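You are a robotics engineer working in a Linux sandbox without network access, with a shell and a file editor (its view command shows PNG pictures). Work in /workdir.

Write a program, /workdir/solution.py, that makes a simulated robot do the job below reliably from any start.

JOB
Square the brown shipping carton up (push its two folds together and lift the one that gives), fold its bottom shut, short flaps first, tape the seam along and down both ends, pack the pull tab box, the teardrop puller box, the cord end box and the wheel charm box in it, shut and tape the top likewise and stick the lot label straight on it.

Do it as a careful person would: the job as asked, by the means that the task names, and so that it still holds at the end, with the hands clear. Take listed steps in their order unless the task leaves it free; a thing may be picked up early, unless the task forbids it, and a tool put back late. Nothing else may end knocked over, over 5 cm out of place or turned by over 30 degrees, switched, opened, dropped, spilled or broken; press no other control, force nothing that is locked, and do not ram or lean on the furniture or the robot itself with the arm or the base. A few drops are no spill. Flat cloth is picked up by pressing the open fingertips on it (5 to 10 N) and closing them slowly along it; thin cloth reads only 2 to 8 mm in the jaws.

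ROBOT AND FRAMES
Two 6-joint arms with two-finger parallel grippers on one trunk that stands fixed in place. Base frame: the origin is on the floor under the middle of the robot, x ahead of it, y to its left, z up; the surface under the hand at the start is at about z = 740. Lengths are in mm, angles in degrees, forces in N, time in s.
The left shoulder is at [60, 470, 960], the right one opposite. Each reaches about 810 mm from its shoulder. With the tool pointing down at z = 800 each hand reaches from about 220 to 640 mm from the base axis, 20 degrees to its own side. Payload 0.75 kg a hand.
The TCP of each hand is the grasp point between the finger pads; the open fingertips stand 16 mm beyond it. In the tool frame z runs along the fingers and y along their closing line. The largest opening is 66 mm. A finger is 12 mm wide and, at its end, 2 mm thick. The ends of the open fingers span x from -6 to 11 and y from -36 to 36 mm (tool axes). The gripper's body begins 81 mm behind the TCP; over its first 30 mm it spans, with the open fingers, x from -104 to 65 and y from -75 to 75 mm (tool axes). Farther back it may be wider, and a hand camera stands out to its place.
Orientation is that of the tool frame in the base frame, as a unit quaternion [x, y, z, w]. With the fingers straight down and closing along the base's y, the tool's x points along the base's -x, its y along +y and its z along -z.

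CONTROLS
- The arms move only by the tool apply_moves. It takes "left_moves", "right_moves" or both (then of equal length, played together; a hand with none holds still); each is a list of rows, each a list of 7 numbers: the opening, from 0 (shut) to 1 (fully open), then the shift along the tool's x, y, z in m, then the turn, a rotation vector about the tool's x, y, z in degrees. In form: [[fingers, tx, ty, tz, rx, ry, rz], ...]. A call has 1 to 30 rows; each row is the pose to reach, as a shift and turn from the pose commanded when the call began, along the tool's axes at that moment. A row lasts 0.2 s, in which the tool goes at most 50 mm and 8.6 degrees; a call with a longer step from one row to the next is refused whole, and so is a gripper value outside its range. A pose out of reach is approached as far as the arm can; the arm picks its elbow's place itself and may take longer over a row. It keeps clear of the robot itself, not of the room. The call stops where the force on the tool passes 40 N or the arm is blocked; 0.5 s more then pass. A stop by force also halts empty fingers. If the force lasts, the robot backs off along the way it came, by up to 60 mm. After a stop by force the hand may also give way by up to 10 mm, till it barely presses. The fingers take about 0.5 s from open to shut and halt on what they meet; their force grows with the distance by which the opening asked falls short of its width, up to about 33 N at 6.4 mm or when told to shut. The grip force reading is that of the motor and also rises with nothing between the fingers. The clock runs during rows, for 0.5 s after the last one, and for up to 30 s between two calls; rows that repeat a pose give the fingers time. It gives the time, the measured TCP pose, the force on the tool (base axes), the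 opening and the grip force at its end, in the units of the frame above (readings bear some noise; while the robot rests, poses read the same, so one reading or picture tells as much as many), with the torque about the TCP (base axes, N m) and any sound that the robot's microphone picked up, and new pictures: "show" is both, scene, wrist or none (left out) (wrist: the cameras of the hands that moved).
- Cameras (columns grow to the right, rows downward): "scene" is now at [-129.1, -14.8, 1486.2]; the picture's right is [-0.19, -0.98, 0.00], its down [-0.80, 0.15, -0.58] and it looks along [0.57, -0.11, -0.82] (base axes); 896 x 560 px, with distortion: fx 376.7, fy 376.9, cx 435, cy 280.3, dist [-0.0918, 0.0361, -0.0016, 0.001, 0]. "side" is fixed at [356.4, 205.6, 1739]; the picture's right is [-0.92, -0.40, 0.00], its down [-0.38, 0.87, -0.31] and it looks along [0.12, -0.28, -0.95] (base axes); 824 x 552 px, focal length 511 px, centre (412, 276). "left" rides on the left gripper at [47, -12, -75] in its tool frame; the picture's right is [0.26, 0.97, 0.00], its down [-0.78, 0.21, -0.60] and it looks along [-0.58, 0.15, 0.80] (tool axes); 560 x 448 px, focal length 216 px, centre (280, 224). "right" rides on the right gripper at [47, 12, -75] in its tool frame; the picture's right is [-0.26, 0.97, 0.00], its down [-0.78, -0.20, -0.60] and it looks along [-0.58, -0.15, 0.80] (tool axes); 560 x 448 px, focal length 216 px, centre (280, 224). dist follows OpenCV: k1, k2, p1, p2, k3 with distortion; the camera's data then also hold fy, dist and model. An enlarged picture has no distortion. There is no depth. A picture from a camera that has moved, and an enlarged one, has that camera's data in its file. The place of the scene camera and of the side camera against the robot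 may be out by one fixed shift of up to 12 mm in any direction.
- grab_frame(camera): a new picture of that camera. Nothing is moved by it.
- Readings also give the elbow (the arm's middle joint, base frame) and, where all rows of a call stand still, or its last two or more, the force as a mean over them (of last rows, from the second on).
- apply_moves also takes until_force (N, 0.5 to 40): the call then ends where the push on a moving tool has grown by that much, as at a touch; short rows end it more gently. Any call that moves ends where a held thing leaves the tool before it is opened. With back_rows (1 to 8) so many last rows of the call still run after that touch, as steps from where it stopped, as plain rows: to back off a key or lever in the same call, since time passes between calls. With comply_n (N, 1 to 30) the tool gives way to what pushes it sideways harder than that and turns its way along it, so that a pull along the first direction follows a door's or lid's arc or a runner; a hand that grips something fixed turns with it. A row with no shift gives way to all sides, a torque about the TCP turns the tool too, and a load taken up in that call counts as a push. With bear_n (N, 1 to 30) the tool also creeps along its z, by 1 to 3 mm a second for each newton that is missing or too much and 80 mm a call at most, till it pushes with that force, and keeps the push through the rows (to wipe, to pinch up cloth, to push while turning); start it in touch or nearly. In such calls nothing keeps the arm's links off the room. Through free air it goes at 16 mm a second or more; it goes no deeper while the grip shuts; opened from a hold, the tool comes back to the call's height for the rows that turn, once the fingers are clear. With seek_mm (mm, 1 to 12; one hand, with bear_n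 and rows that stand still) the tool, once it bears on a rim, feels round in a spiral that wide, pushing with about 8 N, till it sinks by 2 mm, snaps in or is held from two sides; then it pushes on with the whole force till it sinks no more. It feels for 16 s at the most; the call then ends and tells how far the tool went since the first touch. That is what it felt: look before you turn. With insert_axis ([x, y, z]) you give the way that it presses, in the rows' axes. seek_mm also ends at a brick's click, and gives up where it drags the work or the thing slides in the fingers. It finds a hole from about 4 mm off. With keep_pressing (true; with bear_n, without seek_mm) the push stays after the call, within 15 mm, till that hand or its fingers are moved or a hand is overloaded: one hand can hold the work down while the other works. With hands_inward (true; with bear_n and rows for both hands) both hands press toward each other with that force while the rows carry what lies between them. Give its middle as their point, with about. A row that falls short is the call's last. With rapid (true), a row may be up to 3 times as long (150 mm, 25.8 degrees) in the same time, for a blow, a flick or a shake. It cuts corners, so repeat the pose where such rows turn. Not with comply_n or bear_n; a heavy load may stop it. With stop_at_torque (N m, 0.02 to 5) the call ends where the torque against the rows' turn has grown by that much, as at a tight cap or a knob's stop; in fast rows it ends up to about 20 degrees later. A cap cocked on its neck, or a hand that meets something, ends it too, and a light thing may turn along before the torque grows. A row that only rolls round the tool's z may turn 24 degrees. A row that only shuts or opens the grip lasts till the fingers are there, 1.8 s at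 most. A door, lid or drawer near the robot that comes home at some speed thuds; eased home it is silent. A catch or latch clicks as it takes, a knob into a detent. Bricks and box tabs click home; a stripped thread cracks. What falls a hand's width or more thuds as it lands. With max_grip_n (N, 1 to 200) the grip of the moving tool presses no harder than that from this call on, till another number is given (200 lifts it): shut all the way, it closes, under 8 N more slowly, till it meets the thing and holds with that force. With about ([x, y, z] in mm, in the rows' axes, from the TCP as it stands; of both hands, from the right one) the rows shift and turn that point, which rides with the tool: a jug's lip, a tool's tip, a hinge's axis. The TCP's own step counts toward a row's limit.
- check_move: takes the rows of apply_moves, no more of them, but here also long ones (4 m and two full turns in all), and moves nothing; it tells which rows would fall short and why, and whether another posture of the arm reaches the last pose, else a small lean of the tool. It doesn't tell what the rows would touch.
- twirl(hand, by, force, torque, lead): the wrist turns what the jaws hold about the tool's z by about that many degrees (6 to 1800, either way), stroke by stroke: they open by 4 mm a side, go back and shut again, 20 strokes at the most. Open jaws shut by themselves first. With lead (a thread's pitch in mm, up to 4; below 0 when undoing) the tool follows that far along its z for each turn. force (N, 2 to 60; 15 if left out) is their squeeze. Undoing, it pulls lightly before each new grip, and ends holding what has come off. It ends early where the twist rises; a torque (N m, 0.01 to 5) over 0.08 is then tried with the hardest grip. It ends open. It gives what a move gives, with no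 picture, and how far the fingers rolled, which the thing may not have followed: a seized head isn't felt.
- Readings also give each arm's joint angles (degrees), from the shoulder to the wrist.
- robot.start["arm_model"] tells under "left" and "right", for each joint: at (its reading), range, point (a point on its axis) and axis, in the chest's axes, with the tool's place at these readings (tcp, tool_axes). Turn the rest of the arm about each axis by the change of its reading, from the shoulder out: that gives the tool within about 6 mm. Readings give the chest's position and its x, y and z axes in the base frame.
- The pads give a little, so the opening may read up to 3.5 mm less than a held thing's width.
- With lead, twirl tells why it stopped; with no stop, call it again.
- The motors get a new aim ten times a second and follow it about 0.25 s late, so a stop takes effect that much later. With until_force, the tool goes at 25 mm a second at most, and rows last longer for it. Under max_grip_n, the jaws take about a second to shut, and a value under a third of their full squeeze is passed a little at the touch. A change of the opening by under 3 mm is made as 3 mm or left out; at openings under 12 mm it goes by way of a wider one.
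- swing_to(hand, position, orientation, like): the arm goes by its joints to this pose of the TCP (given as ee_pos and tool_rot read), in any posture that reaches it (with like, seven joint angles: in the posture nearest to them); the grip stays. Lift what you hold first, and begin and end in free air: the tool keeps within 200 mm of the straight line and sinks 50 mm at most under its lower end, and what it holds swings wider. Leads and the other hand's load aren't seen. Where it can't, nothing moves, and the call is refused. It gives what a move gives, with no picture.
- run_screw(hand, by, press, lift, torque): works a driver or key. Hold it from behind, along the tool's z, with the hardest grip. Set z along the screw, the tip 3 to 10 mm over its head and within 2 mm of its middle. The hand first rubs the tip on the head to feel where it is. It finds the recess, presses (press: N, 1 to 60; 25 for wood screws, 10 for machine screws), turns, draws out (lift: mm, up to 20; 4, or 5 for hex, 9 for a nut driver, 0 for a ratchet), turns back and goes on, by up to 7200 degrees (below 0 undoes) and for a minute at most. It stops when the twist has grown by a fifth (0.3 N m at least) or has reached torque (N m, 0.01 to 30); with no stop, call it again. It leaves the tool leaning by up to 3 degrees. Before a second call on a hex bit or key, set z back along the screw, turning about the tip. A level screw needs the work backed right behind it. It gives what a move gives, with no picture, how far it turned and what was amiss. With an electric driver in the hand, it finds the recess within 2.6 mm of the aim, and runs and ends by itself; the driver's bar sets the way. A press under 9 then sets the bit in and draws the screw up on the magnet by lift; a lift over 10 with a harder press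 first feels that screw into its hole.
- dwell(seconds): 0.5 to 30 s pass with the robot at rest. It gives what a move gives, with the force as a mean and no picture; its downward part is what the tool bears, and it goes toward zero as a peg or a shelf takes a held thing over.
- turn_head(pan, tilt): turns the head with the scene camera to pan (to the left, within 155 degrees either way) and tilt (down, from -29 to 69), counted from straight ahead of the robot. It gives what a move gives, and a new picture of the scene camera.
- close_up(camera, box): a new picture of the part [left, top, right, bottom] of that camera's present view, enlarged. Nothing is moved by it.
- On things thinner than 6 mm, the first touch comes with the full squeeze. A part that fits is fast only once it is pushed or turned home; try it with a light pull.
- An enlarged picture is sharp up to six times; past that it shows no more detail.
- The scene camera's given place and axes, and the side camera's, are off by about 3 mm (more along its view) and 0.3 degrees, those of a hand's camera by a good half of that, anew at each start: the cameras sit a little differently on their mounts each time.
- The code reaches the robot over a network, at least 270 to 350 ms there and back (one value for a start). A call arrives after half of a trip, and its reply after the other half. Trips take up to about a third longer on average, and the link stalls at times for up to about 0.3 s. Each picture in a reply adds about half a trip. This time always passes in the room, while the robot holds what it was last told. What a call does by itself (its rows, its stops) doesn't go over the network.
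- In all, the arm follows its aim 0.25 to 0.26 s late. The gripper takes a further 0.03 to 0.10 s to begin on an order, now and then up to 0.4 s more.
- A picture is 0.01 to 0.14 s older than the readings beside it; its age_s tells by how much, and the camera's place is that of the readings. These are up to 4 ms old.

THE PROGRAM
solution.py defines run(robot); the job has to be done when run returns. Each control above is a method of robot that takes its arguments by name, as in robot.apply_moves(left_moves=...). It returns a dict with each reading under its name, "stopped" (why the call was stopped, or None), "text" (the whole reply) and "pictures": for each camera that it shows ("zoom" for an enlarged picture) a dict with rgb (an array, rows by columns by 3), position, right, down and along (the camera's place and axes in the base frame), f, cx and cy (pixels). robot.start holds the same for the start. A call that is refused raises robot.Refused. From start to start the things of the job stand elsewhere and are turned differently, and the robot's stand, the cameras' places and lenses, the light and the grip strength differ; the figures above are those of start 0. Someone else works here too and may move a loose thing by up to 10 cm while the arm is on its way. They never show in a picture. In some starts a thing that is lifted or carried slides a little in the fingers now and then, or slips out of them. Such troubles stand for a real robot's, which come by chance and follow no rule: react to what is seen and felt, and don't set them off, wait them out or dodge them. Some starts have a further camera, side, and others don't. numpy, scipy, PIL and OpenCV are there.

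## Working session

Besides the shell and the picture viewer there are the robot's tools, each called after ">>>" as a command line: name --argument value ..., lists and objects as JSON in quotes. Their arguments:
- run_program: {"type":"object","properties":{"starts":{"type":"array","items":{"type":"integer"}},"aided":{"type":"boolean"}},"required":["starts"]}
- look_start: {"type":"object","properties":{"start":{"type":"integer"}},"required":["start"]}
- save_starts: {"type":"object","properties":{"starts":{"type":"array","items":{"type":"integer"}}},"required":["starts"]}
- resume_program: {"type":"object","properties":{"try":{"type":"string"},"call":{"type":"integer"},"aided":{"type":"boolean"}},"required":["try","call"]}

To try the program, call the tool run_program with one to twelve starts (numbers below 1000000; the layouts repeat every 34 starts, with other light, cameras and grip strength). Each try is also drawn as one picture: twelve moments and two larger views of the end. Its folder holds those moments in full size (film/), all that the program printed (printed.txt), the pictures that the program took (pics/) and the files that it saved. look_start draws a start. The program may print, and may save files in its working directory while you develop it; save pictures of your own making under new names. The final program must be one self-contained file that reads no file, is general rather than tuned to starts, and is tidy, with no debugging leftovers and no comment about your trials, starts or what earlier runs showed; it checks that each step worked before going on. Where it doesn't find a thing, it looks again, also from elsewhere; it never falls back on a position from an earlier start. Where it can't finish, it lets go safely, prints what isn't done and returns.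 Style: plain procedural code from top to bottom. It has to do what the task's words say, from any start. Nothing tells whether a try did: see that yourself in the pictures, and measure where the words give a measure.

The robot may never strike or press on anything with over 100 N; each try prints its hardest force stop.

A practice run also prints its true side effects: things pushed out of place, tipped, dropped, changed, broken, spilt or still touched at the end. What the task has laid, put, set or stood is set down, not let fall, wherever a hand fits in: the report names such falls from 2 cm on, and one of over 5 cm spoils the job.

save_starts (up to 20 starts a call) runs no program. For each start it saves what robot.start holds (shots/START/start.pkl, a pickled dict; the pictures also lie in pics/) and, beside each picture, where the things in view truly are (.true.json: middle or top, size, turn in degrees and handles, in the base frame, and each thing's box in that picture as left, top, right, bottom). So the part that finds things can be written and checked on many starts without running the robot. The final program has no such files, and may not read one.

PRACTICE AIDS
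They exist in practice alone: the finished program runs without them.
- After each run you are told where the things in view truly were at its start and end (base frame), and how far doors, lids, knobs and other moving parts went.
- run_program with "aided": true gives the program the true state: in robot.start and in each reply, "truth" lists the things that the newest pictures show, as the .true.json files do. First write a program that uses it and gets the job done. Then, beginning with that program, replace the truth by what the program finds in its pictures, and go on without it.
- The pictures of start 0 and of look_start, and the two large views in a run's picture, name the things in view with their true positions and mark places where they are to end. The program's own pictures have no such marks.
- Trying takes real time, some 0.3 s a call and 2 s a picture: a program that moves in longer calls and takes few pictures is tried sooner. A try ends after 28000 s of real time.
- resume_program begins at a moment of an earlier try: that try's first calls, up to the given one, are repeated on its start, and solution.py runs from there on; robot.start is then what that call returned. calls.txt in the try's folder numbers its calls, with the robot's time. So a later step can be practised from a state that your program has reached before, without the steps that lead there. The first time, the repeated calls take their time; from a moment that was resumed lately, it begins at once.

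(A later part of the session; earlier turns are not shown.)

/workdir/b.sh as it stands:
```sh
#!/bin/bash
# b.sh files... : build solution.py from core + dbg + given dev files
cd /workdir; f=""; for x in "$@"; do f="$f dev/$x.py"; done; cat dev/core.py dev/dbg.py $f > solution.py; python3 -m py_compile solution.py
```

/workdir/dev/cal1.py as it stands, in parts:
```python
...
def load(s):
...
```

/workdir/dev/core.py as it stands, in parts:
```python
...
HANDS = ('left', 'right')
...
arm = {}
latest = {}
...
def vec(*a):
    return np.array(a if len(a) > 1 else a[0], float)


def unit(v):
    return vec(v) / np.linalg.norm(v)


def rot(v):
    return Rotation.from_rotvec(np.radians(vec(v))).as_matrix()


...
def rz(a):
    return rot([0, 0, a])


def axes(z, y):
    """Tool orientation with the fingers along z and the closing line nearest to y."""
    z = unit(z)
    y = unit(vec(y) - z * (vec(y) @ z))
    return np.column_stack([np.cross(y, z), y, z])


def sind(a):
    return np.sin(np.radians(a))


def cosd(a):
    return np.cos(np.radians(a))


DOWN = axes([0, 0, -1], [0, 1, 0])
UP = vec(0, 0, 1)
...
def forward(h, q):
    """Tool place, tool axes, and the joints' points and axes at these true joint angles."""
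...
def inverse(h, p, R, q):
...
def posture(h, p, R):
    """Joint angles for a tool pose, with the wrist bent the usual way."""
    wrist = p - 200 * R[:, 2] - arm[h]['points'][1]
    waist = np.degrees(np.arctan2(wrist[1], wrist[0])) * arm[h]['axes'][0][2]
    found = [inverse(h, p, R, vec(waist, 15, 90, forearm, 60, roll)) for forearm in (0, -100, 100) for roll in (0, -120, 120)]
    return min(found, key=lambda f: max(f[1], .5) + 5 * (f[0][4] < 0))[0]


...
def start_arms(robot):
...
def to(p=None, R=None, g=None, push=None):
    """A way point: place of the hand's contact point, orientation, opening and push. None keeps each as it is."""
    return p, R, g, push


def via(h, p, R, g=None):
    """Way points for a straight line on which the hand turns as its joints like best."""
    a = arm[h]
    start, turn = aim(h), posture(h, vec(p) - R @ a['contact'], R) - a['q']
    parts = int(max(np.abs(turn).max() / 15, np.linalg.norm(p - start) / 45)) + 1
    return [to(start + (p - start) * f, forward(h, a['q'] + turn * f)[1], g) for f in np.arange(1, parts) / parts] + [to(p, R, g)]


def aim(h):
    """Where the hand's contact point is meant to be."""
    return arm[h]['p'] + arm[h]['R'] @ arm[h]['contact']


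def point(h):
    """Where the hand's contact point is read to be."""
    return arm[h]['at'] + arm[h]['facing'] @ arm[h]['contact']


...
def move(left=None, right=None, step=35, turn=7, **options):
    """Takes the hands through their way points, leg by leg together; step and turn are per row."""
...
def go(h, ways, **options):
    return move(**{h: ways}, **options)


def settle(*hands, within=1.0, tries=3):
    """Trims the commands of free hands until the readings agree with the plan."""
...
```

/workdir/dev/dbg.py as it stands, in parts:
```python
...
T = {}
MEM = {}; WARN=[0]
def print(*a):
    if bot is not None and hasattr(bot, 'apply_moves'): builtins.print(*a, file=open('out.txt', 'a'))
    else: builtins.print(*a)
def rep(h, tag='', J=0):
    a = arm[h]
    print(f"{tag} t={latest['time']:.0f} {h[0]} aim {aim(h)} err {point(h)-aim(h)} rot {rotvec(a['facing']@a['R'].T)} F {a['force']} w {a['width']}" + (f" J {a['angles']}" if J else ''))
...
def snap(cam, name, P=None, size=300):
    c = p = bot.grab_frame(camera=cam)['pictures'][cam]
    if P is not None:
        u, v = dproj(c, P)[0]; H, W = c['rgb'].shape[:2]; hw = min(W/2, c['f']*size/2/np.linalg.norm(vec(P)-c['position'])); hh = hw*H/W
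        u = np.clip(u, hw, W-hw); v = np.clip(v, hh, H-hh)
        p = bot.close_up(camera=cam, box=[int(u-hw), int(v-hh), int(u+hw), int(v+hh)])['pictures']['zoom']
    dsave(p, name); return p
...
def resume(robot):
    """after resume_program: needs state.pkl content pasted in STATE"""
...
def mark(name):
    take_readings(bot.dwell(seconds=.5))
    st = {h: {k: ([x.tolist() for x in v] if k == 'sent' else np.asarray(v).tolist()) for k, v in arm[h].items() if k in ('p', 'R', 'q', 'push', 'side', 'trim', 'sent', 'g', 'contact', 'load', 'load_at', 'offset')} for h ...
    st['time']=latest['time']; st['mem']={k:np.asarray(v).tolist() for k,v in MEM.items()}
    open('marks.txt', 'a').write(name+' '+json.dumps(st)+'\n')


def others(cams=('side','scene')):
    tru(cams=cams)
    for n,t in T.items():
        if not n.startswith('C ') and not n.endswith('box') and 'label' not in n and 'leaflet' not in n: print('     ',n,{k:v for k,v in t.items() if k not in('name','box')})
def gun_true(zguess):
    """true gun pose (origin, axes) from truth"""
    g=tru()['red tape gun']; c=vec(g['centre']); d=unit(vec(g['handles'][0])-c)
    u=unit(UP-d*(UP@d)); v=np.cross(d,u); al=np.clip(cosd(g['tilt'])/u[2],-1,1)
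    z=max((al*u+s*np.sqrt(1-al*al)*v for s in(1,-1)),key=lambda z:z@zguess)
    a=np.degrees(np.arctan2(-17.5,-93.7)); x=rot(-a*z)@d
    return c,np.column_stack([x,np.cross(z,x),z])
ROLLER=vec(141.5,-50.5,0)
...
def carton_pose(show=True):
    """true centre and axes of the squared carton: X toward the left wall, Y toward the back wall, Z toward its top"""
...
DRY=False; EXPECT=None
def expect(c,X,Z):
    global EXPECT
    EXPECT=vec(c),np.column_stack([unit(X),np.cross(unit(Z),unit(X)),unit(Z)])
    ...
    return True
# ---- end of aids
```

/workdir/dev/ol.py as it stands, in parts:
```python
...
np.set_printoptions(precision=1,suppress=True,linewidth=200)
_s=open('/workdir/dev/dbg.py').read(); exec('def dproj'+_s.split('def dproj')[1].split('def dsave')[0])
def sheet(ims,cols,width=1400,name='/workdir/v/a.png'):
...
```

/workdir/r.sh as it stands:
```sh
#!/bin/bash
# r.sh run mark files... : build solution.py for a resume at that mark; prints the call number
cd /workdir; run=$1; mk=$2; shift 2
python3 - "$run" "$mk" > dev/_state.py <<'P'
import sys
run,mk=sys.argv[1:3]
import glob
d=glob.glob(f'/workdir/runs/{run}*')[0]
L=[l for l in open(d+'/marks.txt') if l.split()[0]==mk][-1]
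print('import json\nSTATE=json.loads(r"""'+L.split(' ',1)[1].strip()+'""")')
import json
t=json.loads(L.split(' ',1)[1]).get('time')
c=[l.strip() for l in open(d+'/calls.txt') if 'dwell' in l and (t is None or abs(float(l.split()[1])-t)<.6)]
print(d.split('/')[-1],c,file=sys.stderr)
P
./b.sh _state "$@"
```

View /workdir/v/a.png

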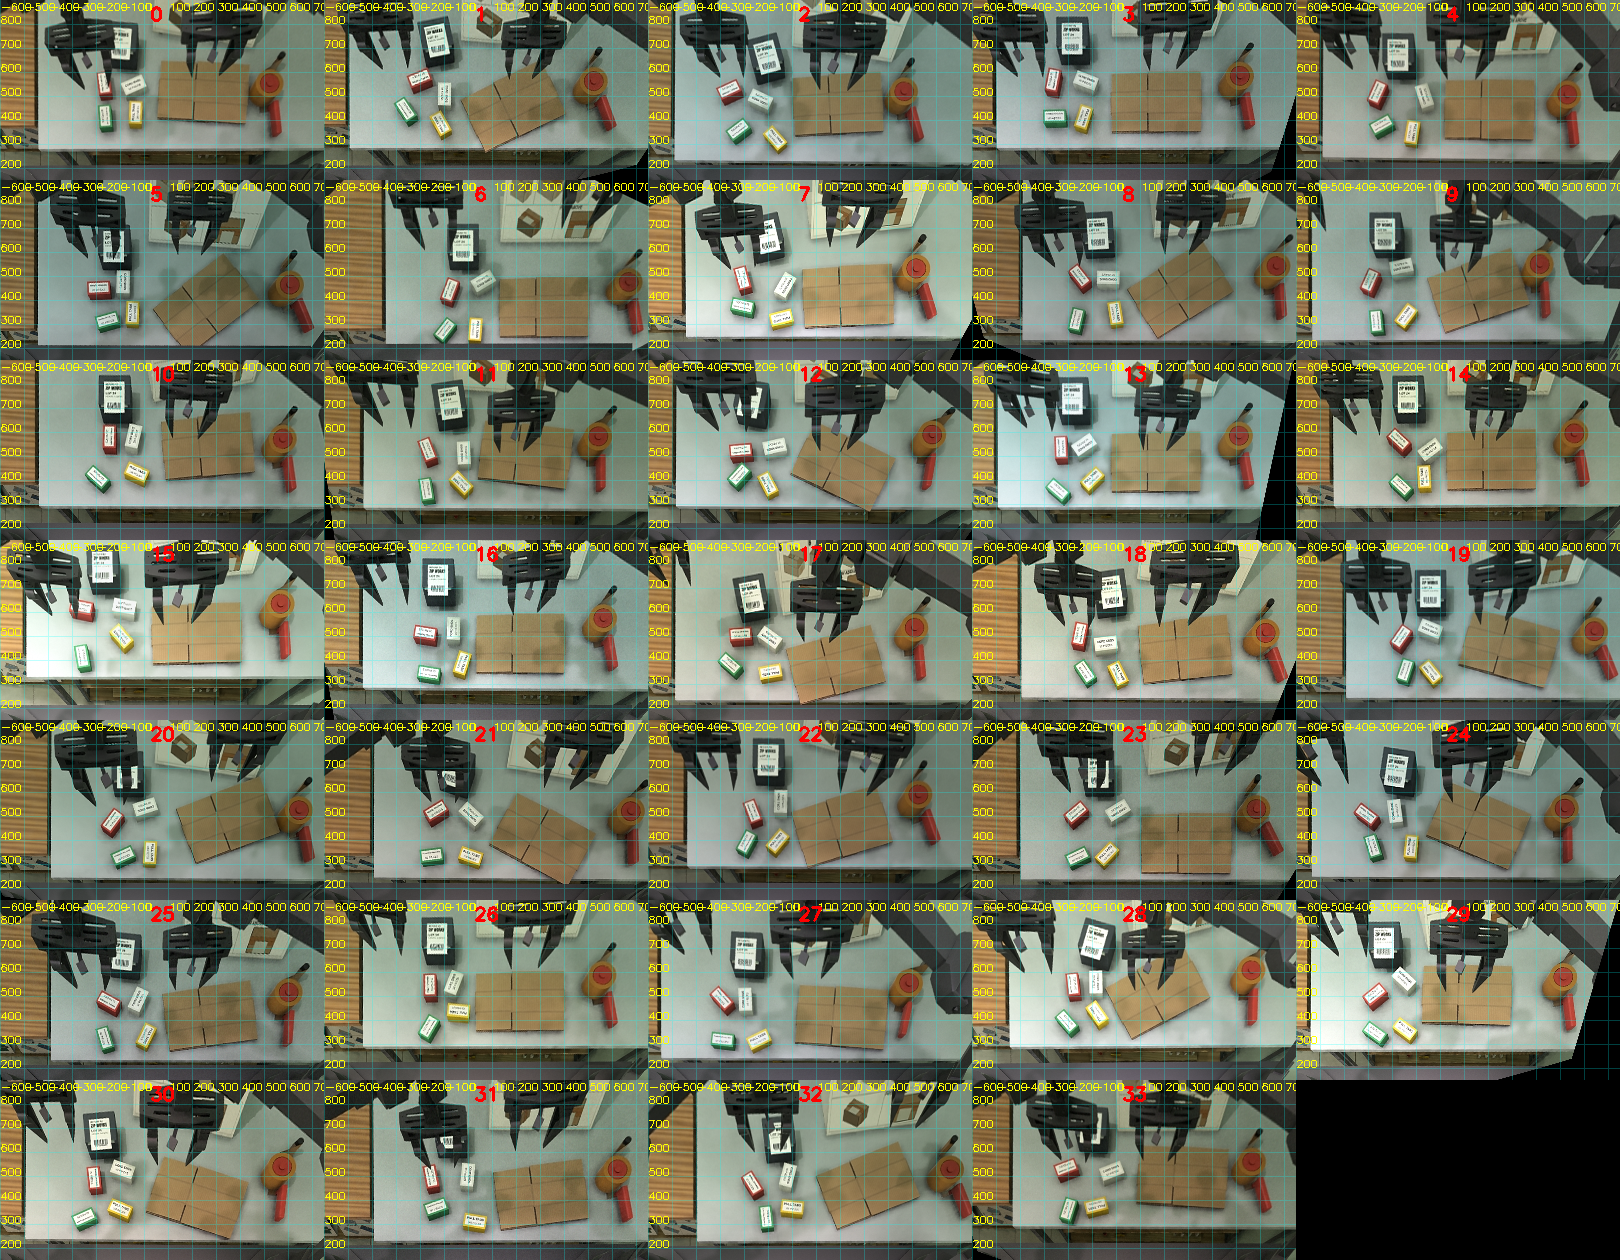

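```bash
cd /workdir
cat > dev/steps.py <<'E'


# ---------------------------------------------------------------- folding

HALF_LENGTH, HALF_WIDTH = 114, 78
TIP = vec(2.5, 0, 16)
PAD = vec(2.5, 0, 6)
SHUT_JAWS = [to(g=0), to(), to(), to()]
carton = {}


def stand_at(centre, yaw):
    """Notes where the carton stands: s runs along its seam to the left, c across it away from the robot."""
    carton.update(centre=vec(centre[0], centre[1], 0), yaw=yaw, s=rz(yaw) @ vec(0, 1, 0), c=rz(yaw) @ vec(1, 0, 0))
    return carton['s'], carton['c']


def on(s, c, z):
    return carton['centre'] + s * carton['s'] + c * carton['c'] + z * UP


def leaning(toward, by, closing):
    """Tool orientation for fingers that point down and, by that angle, toward a level direction."""
    return axes(toward * sind(by) - UP * cosd(by), closing)


def short_flap_arc(end, hinge, angle, off=0):
    """The place for a fingertip that pushes a short flap (end: 1 left, -1 right) which stands at that angle."""
    r = 62 - angle / 6
    return on(end * (111 - r * sind(angle) + (7 + off) * cosd(angle)), 0, hinge + r * cosd(angle) + (7 + off) * sind(angle))


def fold_short_flaps(hinge, goal):
    """Creases the right flap until it stays down, and leaves the left hand holding the left one down."""
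    s, c = carton['s'], carton['c']
    arm['right']['contact'], arm['left']['contact'] = PAD, TIP

    def pinch(angle, back=0):
        Q, R = rot(-carton['c'] * angle), leaning(carton['c'], 25, carton['s'])
        return on(-111, -10, hinge) + Q @ (67 * UP - back * R[:, 2]), Q @ R

    go('right', via('right', *pinch(0, 55), .55) + [to(*pinch(0, 25)), to(*pinch(0))] + SHUT_JAWS)
    go('right', [to(*pinch(a)) for a in (8, 16, 24, 32, 40, 32, 24)], turn=4)
    was = carton['centre'], carton['yaw']
    way = []
    for f in (.25, .5, .75, 1):
        s, c = stand_at(was[0] + (goal[0] - was[0]) * f, was[1] + (goal[1] - was[1]) * f)
        way.append(to(*pinch(22)))
    go('right', way + [to(), to(g=.35), to(), to(*pinch(22, 45))], step=15, turn=4)
    check('creased')

    arm['right']['contact'] = TIP
    left, right = leaning(-s, 55, c), leaning(s, 55, -c)
    move(via('left', on(175, 0, hinge + 70), left, 1), [to(on(-150, 0, hinge + 120), right, 1)])
    move([to(on(135, 0, hinge - 5)), to(on(118, 0, hinge - 5))], [to(short_flap_arc(-1, hinge, 10, 25)), to(short_flap_arc(-1, hinge, 18, 4))], step=20)
    pushes = [(a, 3 * cosd(a) * s) for a in (30, 45, 60, 75, 90)]
    move([to(push=-f) for a, f in pushes], [to(short_flap_arc(-1, hinge, a), push=f - 4 * sind(a) * UP) for a, f in pushes] + [to()], step=8)
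    check('pushed')
    upright = leaning(c, 10, s)
    move([to(), to(), to(short_flap_arc(1, hinge, 0, 10))],
         [to(short_flap_arc(-1, hinge, 70, 10), push=[0, 0, 0]), to(on(-95, 0, hinge + 85)), to(on(-92, 0, hinge + 85), upright)])
    go('right', [to(on(-92, 0, hinge + 40)), to(on(-92, 0, hinge - 23)), to(on(-109, 0, hinge - 23), g=14 / 66), to(), to()], step=12)
    check('straddled')
    pushes = [(a, 4 * cosd(a) * s) for a in (0, 15, 30, 45, 60, 75, 92)]
    move([to(short_flap_arc(1, hinge, a), push=-f - 4 * sind(a) * UP) for a, f in pushes] + [to(on(70, 33, hinge + 2), g=0)],
         [to(push=f) for a, f in pushes], step=8)
    check('left pushed')
    go('right', [to(on(-92, 0, hinge - 23), g=1, push=[0, 0, 0]), to(), to(on(-92, 0, hinge + 95))], step=20)
    check('shorts')


def fold_long_flaps(hinge):
    """Creases both long flaps and leaves the left hand holding them shut."""
    s, c = carton['s'], carton['c']
    arm['right']['contact'] = PAD

    def pinch(side, angle, back=0):
        Q, R = rot(-side * s * angle), leaning(s, 62, side * c)
        return on(-92, side * 75.5, hinge) + Q @ (63 * UP - back * R[:, 2]), Q @ R

    go('right', via('right', *pinch(-1, 0, 100), .5) + [to(*pinch(-1, 0, 50)), to(*pinch(-1, 0, 20)), to(*pinch(-1, 0))] + SHUT_JAWS)
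    go('right', [to(*pinch(-1, a)) for a in range(8, 49, 8)], turn=4)
    check('near 48')
    go('left', [to(on(105, 33, hinge + 28), push=[0, 0, 0]), to(on(165, 0, hinge + 85), leaning(-s, 45, c), 1)])
    go('right', [to(*pinch(-1, a)) for a in (56, 64, 72, 78, 78, 65, 52, 44)] + [to(g=.3), to(), to(*pinch(-1, 42, 55))], turn=4.5)
    check('near')
    go('right', [to(aim('right') - 45 * s + 20 * UP)])
    go('right', via('right', *pinch(1, 0, 100), .5) + [to(*pinch(1, 0, 50)), to(*pinch(1, 0, 20)), to(*pinch(1, 0))] + SHUT_JAWS)
    go('right', [to(*pinch(1, a)) for a in range(8, 73, 8)], turn=4)
    check('far')
    go('left', [to(on(85, -20, hinge + 85)), to(on(75, -20, hinge + 65)), to(on(75, -12, hinge + 45)), to(on(75, 0, hinge + 30), push=-4 * UP)], step=12)
    go('right', [to(*pinch(1, 60), .35), to(), to(aim('right') - 45 * s + 8 * UP), to(aim('right') - 100 * s + 50 * UP)], step=15)
    check('out')
    go('left', [to(on(75, 0, hinge + 18), g=.7, push=-8 * UP), to(on(75, 0, hinge + 6), g=.5, push=-15 * UP), to()], step=5)
    check('shut')


# ---------------------------------------------------------------- taping

GRIP_ON_GUN = vec(-40, -18.3, 5)
ROLLER_IN_HAND = vec(-179, -32.2, 5)


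def gun_leaning(by):
    """Tool orientation in which the gun's handle leads along the seam, raised by that angle."""
    s = carton['s']
    return axes(carton['c'], UP * cosd(by) - s * sind(by))


def take_gun(place, yaw):
    a = arm['right']
    a['contact'] = vec(2.5, 0, 0)
    grip = place + rz(yaw) @ GRIP_ON_GUN
    go('right', via('right', grip + 130 * UP, rz(yaw) @ DOWN, 1) + [to(grip + 60 * UP), to(grip + 28 * UP)])
    settle('right')
    go('right', [to(grip)] + SHUT_JAWS, step=10)
    a.update(load=2.6, load_at=vec(-70, 25, 0))
    go('right', [to(grip + 30 * UP), to(grip + 100 * UP)], step=15)
    go('right', to([420, -470, 1000]))


def put_gun_back(place, yaw):
    a = arm['right']
    a['contact'] = vec(2.5, 0, 0)
    grip = place + rz(yaw) @ GRIP_ON_GUN
    go('right', via('right', vec(420, -470, 1020), rz(yaw) @ DOWN) + [to(grip + 110 * UP), to(grip + 40 * UP)])
    go('right', [to(grip), to()], step=8)
    a['load'] = 0.0
    go('right', [to(), to(g=.8), to(), to(), to(grip + 60 * UP), to(grip + 180 * UP)])


def tape_seam(top):
    """Rolls one strip up the right end, along the seam and down the left end, and cuts it."""
    s, c = carton['s'], carton['c']
    a = arm['right']
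    go('right', via('right', on(-260, -20, top + 190), gun_leaning(95)))
    a['contact'] = ROLLER_IN_HAND
    go('right', [to(on(-165, 0, top - 10)), to(on(-145, 0, top - 45))])
    rep('right', 'free')
    settle('right')
    check('gun')

    def round_edge(end, angle, force, lean):
        inward = -end * s * sind(angle) - UP * cosd(angle)
        return to(on(end * (HALF_LENGTH - 2), 0, top - 2) - 14 * inward, gun_leaning(lean), push=force * inward)

    go('right', [to(on(-126, 0, top - 45)), to(push=4 * s), to(), to(on(-126, 0, top - 8))], step=5)
    check('wall')
    go('right', [round_edge(-1, angle, 4, 95) for angle in (75, 50, 25, 0)] + [to(on(-100, 0, top + 12), push=-6 * UP)], step=4)
    check('edge')
    go('right', to(on(0, 0, top + 12), gun_leaning(90)), step=10)
    away = unit(.62 * s + .78 * c)
    go('left', [to(push=[0, 0, 0]), to(on(85, 15, top + 30)), to(on(60, 58, top + 30), leaning(-away, 45, np.cross(away, UP)), .45),
                to(on(55, 55, top + 4)), to(push=-14 * UP)], step=15)
    check('half')
    go('right', [to(on(60, 0, top + 12), gun_leaning(60), push=-5 * UP), to(on(105, 0, top + 12), gun_leaning(38), push=-4 * UP)], step=8, turn=4)
    check('end')
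    go('right', [round_edge(1, angle, 4, 36) for angle in (0, 25, 50, 75, 90)] + [to()], step=4)
    check('edge2')
    go('right', [to(on(126, 0, top - 48)), to()], step=5)
    check('wall2')
    for lean in (46, 56, 66):
        go('right', [to(R=gun_leaning(lean)), to()], turn=3)
        check('cut')
        if 'snap' in latest['text']:
            break
    go('right', [to(push=[0, 0, 0]), to(on(160, 0, top - 35)), to(on(160, -10, top + 50), gun_leaning(70))], step=15)
    go('left', [to(push=[0, 0, 0]), to(aim('left') + 40 * UP + 30 * away), to(on(200, 150, top + 100))])
    check('taped')
    go('right', [to(on(0, -20, top + 60), gun_leaning(90)), to(on(-230, -20, top + 40), gun_leaning(95))])
E
cat >> dev/dbg.py <<'E'
def check(tag):
    if DRY: return
    c,F=carton_pose(False); K=np.column_stack([carton['s'],carton['c'],UP]); sx=F[:,0]*np.sign(F[:,0]@carton['s'])
    d=K.T@(c-carton['centre']); fl=' '.join(f"{''.join(w[0] for w in n.split()[1:])}={t['now']:.0f}" for n, t in sorted(T.items()) if 'now' in t and abs(t['now']) > 1.5 and n.split()[1:]!=['back','wall'])
    x=''
    if arm['right']['load']>2 and 'red tape gun' in T:
        g,G=gun_true(-arm['right']['facing'][:,2]); x=f"roller {K.T@(g+G@ROLLER-vec(c[0],c[1],0))} a {np.degrees(np.arctan2(-G[2,0],-G[:,0]@K[:,0])):.0f}"
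    print(f"{tag:9s} t={latest['time']:.0f} d {d} yaw {np.degrees(np.arctan2(-sx[0],sx[1]))-carton['yaw']:.1f} tilt {np.degrees(np.arccos(np.abs(F[2]).max())):.0f} {fl} | L {K.T@(point('left')-aim('left'))} R {K.T@(point('right')-aim('right'))}",x)
    if tag in MARKS: MEM['centre']=carton['centre']; MEM['yaw']=carton['yaw']; mark(tag)
MARKS=()
def see():
    c,F=carton_pose(False); sx=F[:,0]*np.sign(F[1,0]); return stand_at(c,np.degrees(np.arctan2(-sx[0],sx[1])))
E
python3 - <<'E'
s=open('/workdir/dev/dbg.py').read()
s=s.replace("# ---- end of aids\n","")+"# ---- end of aids\n"
open('/workdir/dev/dbg.py','w').write(s)
E
cat > dev/e23.py <<'E'
MARKS=('shorts','shut','gun','half','taped')
def run(robot):
    resume(robot); expect([386,-48,861],[0,1,0],-UP); see()
    fold_short_flaps(903,(vec(400,-75,0),30))
    fold_long_flaps(907)
    take_gun(vec(507,-491,769),7)
    tape_seam(909)
    put_gun_back(vec(507,-491,769),7)
    snap('side','d0',on(0,0,900),400); others(); mark('back')
E
./r.sh 038 stood steps e23; python3 dev/dry.py -v
```

```text
L [174, 42] r [ 376. -159.  970.] [ 55.   9.  99. -28.  60.  62.]
L [174, 43] r [ 376. -132.  964.] [ 62.  24.  77. -38.  86.  60.]
L [174, 49] r [ 410. -151. 1003.] [ 56.  11.  88. -36.  66.  28.]
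L [174, 54] l [312.  77. 973.] [ 55.  -3. 125.  61.   4. -62.] pitch 4
L [174, 54] r [ 475. -205. 1023.] [  14.   34.   60.   49.  102. -106.]
L [174, 55] l [341.  27. 898.] [  56.   15.  118.  163.   10. -165.] pitch 4 jump 44
L [174, 55] r [ 452. -164.  963.] [  19.   32.   73.   49.   90. -112.]
L [174, 57] l [341.  27. 898.] [  56.   15.  118.  163.   10. -164.] pitch 10
L [174, 57] r [ 432. -130.  910.] [  24.   37.   79.   48.   82. -117.]
L [174, 60] l [336.  36. 965.] [ 56.   4. 116.  53.   4. -54.] pitch 3
L [174, 60] r [ 446. -155.  988.] [41. 22. 70. -6. 78.  9.]
L [174, 62] r [ 454. -169.  880.] [39. 24. 86. -6. 59.  7.]
L [174, 65] l [394.   2. 905.] [  52.   22.  107.  116.    7. -120.] pitch 2 jump 23
L [174, 65] r [ 454. -169.  880.] [39. 24. 86. -6. 59.  7.]
L [174, 68] r [ 446. -155.  998.] [41. 20. 69. -6. 80.  9.]
L [175, 81] r [ 381. -192.  970.] [  18.   22.   97.   55.   88. -124.]
L [175, 82] r [ 421. -169.  949.] [ 21.  48.  60.  56. 113. -70.]
L [175, 84] l [318.  68. 992.] [ 56.  -3. 113.   8.  23.  -9.] pitch 7 jump 59
L [175, 85] r [ 456. -205.  973.] [ 16.  50.  50.  56. 118. -71.] elbow 41 j4 margin 2
L [175, 87] r [ 479. -244.  993.] [ 12.  54.  40.  58. 125. -67.] elbow 40 j4 margin 1
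L [175, 88] r [ 511. -117.  970.] [21. 52. 40. 57. 97. 80.] miss 14 elbow 7 j4 margin 1
L [175, 89] r [ 459. -147.  926.] [ 17.  35. 100.  90.  76. -31.] elbow 40
L [175, 91] l [362. -10. 937.] [56. 19. 99.  8. 19. -9.]
L [175, 92] r [ 509. -233.  976.] [ 6. 32. 86. 74. 85. -4.]
L [175, 94] l [362. -10. 913.] [ 56.  22. 102.   9.  18. -10.]
L [176, 114] r [ 470. -514.  802.] [ -5.  27. 104.  -5.  49. -15.]
L [176, 115] r [ 470. -514.  802.] [ -4.  28. 103.  -4.  50. -14.]
L [176, 115] r [ 470. -514.  802.] [ -5.  28. 104.  -5.  49. -15.]
L [176, 115] r [ 470. -514.  802.] [ -4.  28. 103.  -4.  50. -14.]
L [176, 116] r [ 470. -514.  774.] [ -4.  31. 105.  -4.  45. -14.]
L [176, 118] r [ 470. -514.  874.] [ -5.  18.  99.  -4.  61. -14.]
L [176, 119] r [ 420. -470. 1000.] [ 2.  1. 98. -4. 80. -8.]
L [177, 136] r [ 513. -310. 1099.] [ 14.  -5. 126. 146.  39.  28.]
L [177, 138] r [ 472. -201.  864.] [ 27.   4. 131. 170.  48.   7.] j3 margin 5
L [177, 140] r [ 472. -201.  864.] [ 27.   5. 132. 170.  47.   8.] j3 margin 5
L [177, 147] r [ 463. -184.  901.] [ 33.  -2. 128. 175.  39.   8.] miss 2 j3 margin 0
L [177, 149] r [ 450. -162.  921.] [ 36.  -3. 129. 175.  35.  -4.] miss 33 j3 margin 0
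L [177, 151] r [400. -75. 921.] [ 59.   1. 129. 175.  47. -29.] miss 175 j3 margin 0
L [177, 153] l [420.   0. 913.] [ 38.  43.  65.  37.  67. -89.] pitch 14 jump 23
L [177, 156] r [348.  16. 921.] [ 91.  27. 111. 175.  69. -88.] miss 327 j3 margin 0
L [177, 158] r [337.  34. 907.] [ 91.  34. 105. 175.  76. -89.] miss 347 j3 margin 0
L [177, 160] r [337.  34. 861.] [ 90.  39. 106. 175.  78. -85.] miss 343 j3 margin 0
L [177, 163] r [337.  34. 861.] [ 89.  33. 110. 175.  77. -76.] miss 337 j3 margin 0
L [177, 163] r [337.  34. 861.] [ 87.  28. 114. 175.  75. -66.] miss 327 j3 margin 0
L [177, 163] r [337.  34. 861.] [ 84.  24. 118. 175.  74. -55.] miss 315 j3 margin 0
L [177, 167] r [311.  59. 959.] [ 90.  14. 114. 175.  70. -63.] miss 319 j3 margin 0
L [177, 168] l [ 430.  173. 1009.] [ 20.  19.  81.  46.  84. -99.]
L [177, 170] r [ 498. -284.  949.] [ 10.  -7. 123. 136.  37.  38.] miss 302 j3 margin 0
L [178, 126] r [ 470. -514.  814.] [ 2.  0. 96. -4. 83. -8.]
L [178, 126] r [ 470. -514.  814.] [ -5.  26. 103.  -4.  51. -15.]
L [178, 127] r [ 470. -514.  774.] [ -5.  31. 104.  -4.  45. -15.]
L [178, 129] r [ 470. -514.  954.] [ -5.  12.  92.  -5.  75. -15.]
dry done038_start29 ['80 160.4 s dwell']
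```

```bash
cd /workdir; cat > dev/srch.py <<'E'
import pickle,itertools,sys
exec(open('/workdir/dev/core.py').read()); exec(open('/workdir/dev/steps.py').read())
class B: start=pickle.load(open('/workdir/shots/29/start.pkl','rb'))
start_arms(B)
np.set_printoptions(precision=0,suppress=True,linewidth=200)
def sol(h,p,R,ct,q=None):
    p=p-R@ct
    if q is None: q=posture(h,p,R)
    q,m=inverse(h,p,R,q); return q,m,np.linalg.norm(p-200*R[:,2]-arm[h]['points'][1]-arm[h]['chest']*0)
for h in HANDS: print(h,arm[h]['points'],arm[h]['chest'])
def wrist(h,p,R,ct): return np.linalg.norm(p-R@ct-200*R[:,2]-forward(h,arm[h]['angles'])[2][1])
def ev(x0,y0,psi,L=62,LL=35):
    s,c=stand_at((x0,y0),psi); out=[]
    for hinge in (907,834):
        def pinch(side,angle,back=0):
            Q,R=rot(-side*s*angle),leaning(s,L,side*c); return on(-92,side*75.5,hinge)+Q@(63*UP-back*R[:,2]),Q@R
        top=hinge+2; away=unit(.62*s+.78*c)
        far=max(wrist('right',*pinch(1,0,b),PAD) for b in (0,45))
        q,m=inverse('right',on(-145,0,top-45)-gun_leaning(92)@ROLLER_IN_HAND,gun_leaning(92),vec(50,0,135,-140,55,-20))
        fin=max(wrist('right',on(126,0,z),gun_leaning(36),ROLLER_IN_HAND) for z in (top+10,top-48))
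        hold=wrist('left',on(55,55,top),leaning(-away,45,np.cross(away,UP)),TIP)
        lp=min(posture('left',p-R@TIP,R)[4] for p,R in [(on(135,0,hinge-5),leaning(-s,LL,c)),(on(70,0,hinge),leaning(-s,LL,c))])
        out.append([far,q[3],m,fin,hold,lp])
    return vec(out).ravel()
for x0 in (370,390):
  for y0 in (-50,-80,-110):
    for psi in (10,15,20,25):
        print(x0,y0,psi,ev(x0,y0,psi))
E
python3 dev/srch.py
```

```text
left [[ 60. 470. -48.]
 [ 60. 470.   0.]
 [127. 414. 293.]
 [279. 285. 308.]
 [355. 221. 316.]
 [354. 222. 211.]] [  0.   0. 960.]
right [[  60. -470.  -48.]
 [  60. -470.    0.]
 [ 150. -300.  238.]
 [ 241. -127.  278.]
 [ 287.  -40.  297.]
 [ 286.  -41.  192.]] [  0.   0. 960.]
370 -50 10 [ 473. -126.    0.  642.  579.   33.  463. -132.    0.  637.  571.   24.]
370 -50 15 [ 500. -137.    0.  619.  560.   29.  487. -142.    0.  613.  551.   19.]
370 -50 20 [ 526. -148.    0.  594.  540.   25.  514. -153.    0.  589.  531.   14.]
370 -50 25 [ 552. -160.    0.  569.  521.   22.  540. -164.    0.  563.  511.   10.]
370 -80 10 [ 466. -131.    0.  613.  597.   33.  453. -137.    0.  607.  589.   24.]
370 -80 15 [ 493. -142.    0.  589.  578.   29.  479. -148.    0.  583.  569.   19.]
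370 -80 20 [ 519. -155.    0.  565.  558.   26.  506. -159.    0.  559.  550.   15.]
370 -80 25 [ 544. -168.    0.  539.  539.   23.  532. -170.    0.  533.  530.   11.]
370 -110 10 [ 461. -136.    0.  583.  617.   34.  447. -143.    0.  577.  609.   25.]
370 -110 15 [ 487. -149.    0.  559.  597.   30.  473. -154.    0.  554.  589.   20.]
370 -110 20 [ 513. -163.    0.  535.  578.   27.  500. -166.    0.  529.  569.   16.]
370 -110 25 [ 537. -175.    5.  510.  559.   25.  525. -175.    9.  503.  550.   13.]
390 -50 10 [ 492. -129.    0.  644.  595.   35.  481. -135.    0.  639.  587.   26.]
390 -50 15 [ 518. -140.    0.  620.  575.   31.  506. -146.    0.  615.  567.   21.]
390 -50 20 [ 545. -152.    0.  596.  556.   27.  533. -156.    0.  590.  547.   16.]
390 -50 25 [ 571. -164.    0.  570.  537.   24.  559. -166.    0.  564.  527.   12.]
390 -80 10 [ 485. -134.    0.  615.  613.   35.  472. -140.    0.  610.  605.   26.]
390 -80 15 [ 511. -146.    0.  591.  593.   31.  499. -151.    0.  585.  585.   21.]
390 -80 20 [ 537. -158.    0.  566.  574.   27.  525. -162.    0.  560.  565.   17.]
390 -80 25 [ 563. -171.    0.  541.  554.   25.  551. -173.    0.  534.  546.   13.]
390 -110 10 [ 480. -140.    0.  586.  631.   36.  466. -146.    0.  580.  624.   27.]
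390 -110 15 [ 506. -153.    0.  562.  612.   32.  493. -158.    0.  556.  604.   22.]
390 -110 20 [ 532. -166.    0.  537.  592.   29.  519. -169.    0.  531.  584.   18.]
390 -110 25 [ 556. -175.   17.  511.  573.   26.  545. -175.   20.  505.  565.   15.]
```

```bash
cd /workdir; python3 - <<'E'
s=open('dev/steps.py').read()
s=s.replace("left, right = leaning(-s, 55, c), leaning(s, 55, -c)","left, right = leaning(-s, 28, c), leaning(s, 50, -c)")
s=s.replace("leaning(-s, 45, c), 1)","leaning(-s, 28, c), 1)")
s=s.replace("leaning(s, 62, side * c)","leaning(s, 58, side * c)")
s=s.replace("on(-92, side * 75.5, hinge)","on(-94, side * 75.5, hinge)")
s=s.replace("""via('right', *pinch(-1, 0, 100), .5) + [to(*pinch(-1, 0, 50)), to(*pinch(-1, 0, 20))""","""via('right', on(-150, -76, hinge + 125), pinch(-1, 0)[1], .5) + [to(*pinch(-1, 0, 45)), to(*pinch(-1, 0, 20))""")
s=s.replace("""via('right', *pinch(1, 0, 100), .5) + [to(*pinch(1, 0, 50)), to(*pinch(1, 0, 20))""","""via('right', on(-145, 60, hinge + 110), pinch(1, 0)[1], .5) + [to(*pinch(1, 0, 45)), to(*pinch(1, 0, 20))""")
s=s.replace("to(aim('right') - 45 * s + 20 * UP)","to(aim('right') - 15 * s + 40 * UP)")
s=s.replace("on(-260, -20, top + 190), gun_leaning(95)","on(-190, -10, top + 215), gun_leaning(90)")
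s=s.replace("[to(on(-165, 0, top - 10)), to(on(-145, 0, top - 45))]","[to(on(-150, 0, top - 10)), to(on(-142, 0, top - 45))]")
s=s.replace("round_edge(-1, angle, 4, 95)","round_edge(-1, angle, 4, 90)").replace("gun_leaning(38)","gun_leaning(42)").replace("round_edge(1, angle, 4, 36)","round_edge(1, angle, 4, 40)")
s=s.replace("(46, 56, 66)","(50, 60, 70)")
s=s.replace("to(on(160, 0, top - 35)), to(on(160, -10, top + 50), gun_leaning(70))","to(on(150, 0, top - 35), gun_leaning(65)), to(on(150, -10, top + 50), gun_leaning(75))")
s=s.replace("to(on(-230, -20, top + 40), gun_leaning(95))","to(on(-130, -20, top + 60))")
s=s.replace("leaning(-away, 45, np","leaning(-away, 50, np").replace("to(on(60, 58, top + 30)","to(on(66, 58, top + 30)").replace("to(on(55, 55, top + 4))","to(on(62, 55, top + 4))")
open('dev/steps.py','w').write(s)
E
sed -i 's/(vec(400,-75,0),30)/(vec(378,-88,0),21)/' dev/e23.py
./r.sh 038 stood steps e23; python3 dev/dry.py -v | cut -c1-120
```

```text
L [174, 42] r [ 376. -159.  970.] [ 55.   9.  99. -28.  60.  62.]
L [174, 43] r [ 376. -132.  964.] [ 62.  24.  77. -38.  86.  60.]
L [174, 49] r [ 376. -164. 1003.] [ 60.   9.  92. -38.  72.  40.]
L [174, 54] l [315.  75. 973.] [ 53.   6. 100.  11.  46. -20.]
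L [174, 54] r [ 432. -228. 1023.] [  13.   18.   83.   45.   90. -107.]
L [174, 55] l [336.  22. 898.] [ 56.  20.  94.  11.  38. -19.]
L [174, 55] r [ 415. -184.  963.] [  19.   20.   93.   48.   78. -111.]
L [174, 57] l [336.  22. 898.] [ 56.  20.  94.  11.  38. -19.]
L [174, 57] r [ 401. -148.  910.] [  25.   25.   97.   48.   69. -116.]
L [174, 60] l [332.  31. 965.] [ 55.  13.  90.   9.  48. -17.]
L [174, 60] r [ 411. -174.  988.] [43. 14. 82. -8. 75. 20.]
L [174, 62] r [ 417. -190.  880.] [41. 17. 97. -8. 55. 19.]
L [174, 65] l [384. -11. 905.] [ 53.  30.  78.  11.  46. -21.]
L [174, 65] r [ 417. -190.  880.] [41. 17. 97. -8. 55. 19.]
L [174, 68] r [ 411. -174.  998.] [43. 12. 80. -8. 77. 20.]
L [175, 81] r [ 341. -203.  970.] [  19.   10.  113.   57.   77. -122.]
L [175, 82] r [ 385. -186.  949.] [ 20.  36.  81.  54. 103. -76.]
L [175, 84] l [319.  66. 992.] [ 54.   5.  97.  10.  51. -18.]
L [175, 85] r [ 415. -224.  975.] [ 14.  35.  75.  51. 108. -78.]
L [175, 87] r [ 421. -238. 1015.] [ 12.  32.  71.  53. 113. -74.]
L [175, 88] r [ 482. -149.  970.] [14. 30. 70. 53. 92. 74.]
L [175, 88] r [ 482. -149.  970.] [19. 36. 71. 55. 84. 72.]
L [175, 89] r [ 426. -170.  926.] [ 18.  25. 120. 103.  69. -43.]
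L [175, 91] l [351. -18. 937.] [ 57.  26.  80.   8.  48. -16.]
L [175, 92] r [ 462. -264.  976.] [  3.  17. 111.  79.  75. -14.]
L [175, 94] l [351. -18. 913.] [ 57.  28.  83.   7.  46. -16.]
L [176, 114] r [ 470. -514.  802.] [ -5.  27. 104.  -5.  49. -14.]
L [176, 115] r [ 470. -514.  802.] [ -5.  28. 103.  -4.  50. -15.]
L [176, 115] r [ 470. -514.  802.] [ -5.  28. 104.  -5.  49. -14.]
L [176, 115] r [ 470. -514.  802.] [ -5.  28. 103.  -4.  50. -15.]
L [176, 116] r [ 470. -514.  774.] [ -5.  31. 105.  -4.  45. -15.]
L [176, 118] r [ 470. -514.  874.] [ -5.  18.  99.  -4.  61. -15.]
L [176, 119] r [ 420. -470. 1000.] [ 2.  1. 98. -4. 80. -8.]
L [177, 136] r [ 437. -269. 1124.] [  42.  -15.  136. -139.   46.  -26.]
L [177, 136] r [ 437. -269. 1124.] [  35.  -18.  134. -159.   32.  -24.]
L [177, 138] r [ 429. -221.  864.] [  39.   -4.  141. -163.   52.  -16.]
L [177, 140] r [ 429. -221.  864.] [  39.   -4.  141. -162.   50.  -16.]
L [177, 140] r [ 429. -221.  864.] [  39.   -4.  141. -162.   50.  -16.]
L [177, 140] r [ 429. -221.  864.] [  39.   -4.  141. -162.   50.  -16.]
L [177, 147] r [ 423. -206.  901.] [  44.  -10.  136. -154.   43.  -21.]
L [177, 149] r [ 414. -181.  921.] [  48.   -9.  133. -142.   41.  -36.]
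L [177, 151] r [378. -88. 921.] [  65.    1.  122. -123.   52.  -50.]
L [177, 153] l [407. -10. 913.] [ 38.  48.  59.  40.  75. -96.]
L [177, 156] r [340.  10. 921.] [  86.   38.   70. -101.   66. -117.]
L [177, 158] r [333.  30. 907.] [  86.   44.   63. -106.   68. -126.]
L [177, 160] r [333.  30. 861.] [  86.   47.   65. -108.   69. -120.]
L [177, 163] r [333.  30. 861.] [  84.   39.   74. -109.   68. -108.]
L [177, 163] r [333.  30. 861.] [  83.   33.   82. -111.   67.  -95.]
L [177, 163] r [333.  30. 861.] [  81.   28.   90. -113.   67.  -82.]
L [177, 167] r [315.  48. 959.] [  84.   21.   80. -105.   63.  -91.]
L [177, 168] l [ 446.  152. 1009.] [  20.   29.   66.   50.   93. -102.]
L [177, 170] r [ 406. -217.  969.] [  43.  -22.  133. -140.   31.  -43.]
L [178, 126] r [ 470. -514.  814.] [ 13.  -1.  96. -20.  82.  -5.]
L [178, 126] r [ 470. -514.  814.] [ -5.  26. 103.  -4.  51. -15.]
L [178, 127] r [ 470. -514.  774.] [ -5.  31. 104.  -4.  45. -15.]
L [178, 129] r [ 470. -514.  954.] [ -5.  12.  92.  -4.  75. -15.]
dry done038_start29 ['80 160.4 s dwell']
```

>>> resume_program --try "038_start29" --call 80 --aided true

```text
start 29: the program ran to its end; ended at 362 s after 127 calls; force stops 0; side effects: none; picture: runs/045_start29/film.png
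truly, at the start (base frame, mm): pull tab box middle [355.0, 142.0, 757.0], turned -127.0 degrees; brown shipping carton inside top [474.0, -34.0, 818.0], turned -92.0 degrees; teardrop puller box middle [342.0, 263.0, 757.0], turned 54.0 degrees; cord end box middle [557.0, 146.0, 757.0], turned -133.0 degrees; wheel charm box middle [495.0, 263.0, 757.0], turned 129.0 degrees; lot label middle [654.0, 215.0, 815.0], turned -90.0 degrees; brown shipping carton left bottom flap middle [435.0, 2.0, 748.0], turned to 0.0 degrees (shut 90.0, open 0.0); brown shipping carton front bottom flap middle [430.0, -33.0, 742.0], turned to 0.0 degrees (shut 90.0, open 0.0); brown shipping carton back bottom flap middle [425.0, -182.0, 751.0], turned to 0.0 degrees (shut 90.0, open 0.0); brown shipping carton right bottom flap middle [428.0, -218.0, 744.0], turned to -0.0 degrees (shut 90.0, open 0.0); brown shipping carton left wall middle [515.0, 0.0, 748.0], turned to 2.0 degrees (shut 90.0, open 0.0); brown shipping carton back wall middle [509.0, -185.0, 751.0], turned to 178.0 degrees (shut 90.0, open 0.0); brown shipping carton left top flap middle [595.0, -3.0, 748.0], turned to 0.0 degrees (shut 90.0, open 0.0); label feeder middle [680.0, 215.0, 777.0], turned -90.0 degrees; brown shipping carton front top flap middle [597.0, -38.0, 742.0], turned to 0.0 degrees (shut 90.0, open 0.0)
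truly, at the end (base frame, mm): brown shipping carton middle [391.0, 20.0, 861.0], turned -52.0 degrees; pull tab box middle [348.0, 163.0, 757.0], turned -141.0 degrees; brown shipping carton inside top [452.0, 67.0, 901.0], turned -52.0 degrees; teardrop puller box middle [342.0, 263.0, 757.0], turned 54.0 degrees; cord end box middle [561.0, 175.0, 757.0], turned -135.0 degrees; wheel charm box middle [495.0, 263.0, 757.0], turned 129.0 degrees; lot label middle [654.0, 215.0, 815.0], turned -90.0 degrees; brown shipping carton back bottom flap middle [496.0, 96.0, 936.0], turned to 40.4 degrees (shut 90.0, open 0.0); brown shipping carton left bottom flap middle [407.0, 123.0, 907.0], turned to 84.0 degrees (shut 90.0, open 0.0); brown shipping carton front bottom flap middle [397.0, 24.0, 945.0], turned to 10.4 degrees (shut 90.0, open 0.0); brown shipping carton left wall middle [384.0, 154.0, 861.0], turned to 88.2 degrees (shut 90.0, open 0.0); brown shipping carton back wall middle [515.0, 111.0, 861.0], turned to 91.8 degrees (shut 90.0, open 0.0); brown shipping carton right bottom flap middle [500.0, 8.0, 904.0], turned to 88.5 degrees (shut 90.0, open 0.0); red tape gun middle [523.0, -493.0, 769.0], turned 7.0 degrees; brown shipping carton left top flap middle [385.0, 153.0, 782.0], turned to 1.3 degrees (shut 90.0, open 0.0); brown shipping carton right wall middle [522.0, -22.0, 861.0], turned to 88.2 degrees (shut 90.0, open 0.0)
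truly, parts that move: brown shipping carton left bottom flap turns from 90 (shut) to 0 (open) degrees: 0 at the start, -1.1 to 100.3 on the way, 84 at the end; brown shipping carton front bottom flap turns from 90 (shut) to 0 (open) degrees: 0 at the start, -4 to 90.3 on the way, 10.4 at the end; brown shipping carton back bottom flap turns from 90 (shut) to 0 (open) degrees: 0 at the start, -2.6 to 90.6 on the way, 40.4 at the end; brown shipping carton right bottom flap turns from 90 (shut) to 0 (open) degrees: -0 at the start, -0.5 to 149.7 on the way, 88.5 at the end; brown shipping carton left wall turns from 90 (shut) to 0 (open) degrees: 2 at the start, 2 to 93.1 on the way, 88.2 at the end; brown shipping carton back wall turns from 90 (shut) to 0 (open) degrees: 178 at the start, 86.9 to 178 on the way, 91.8 at the end; brown shipping carton left top flap turns from 90 (shut) to 0 (open) degrees: 0 at the start, 0 to 1.3 on the way, 1.3 at the end; brown shipping carton front top flap turns from 90 (shut) to 0 (open) degrees: 0 at the start, -1.7 to 1.2 on the way, -1.7 at the end
```

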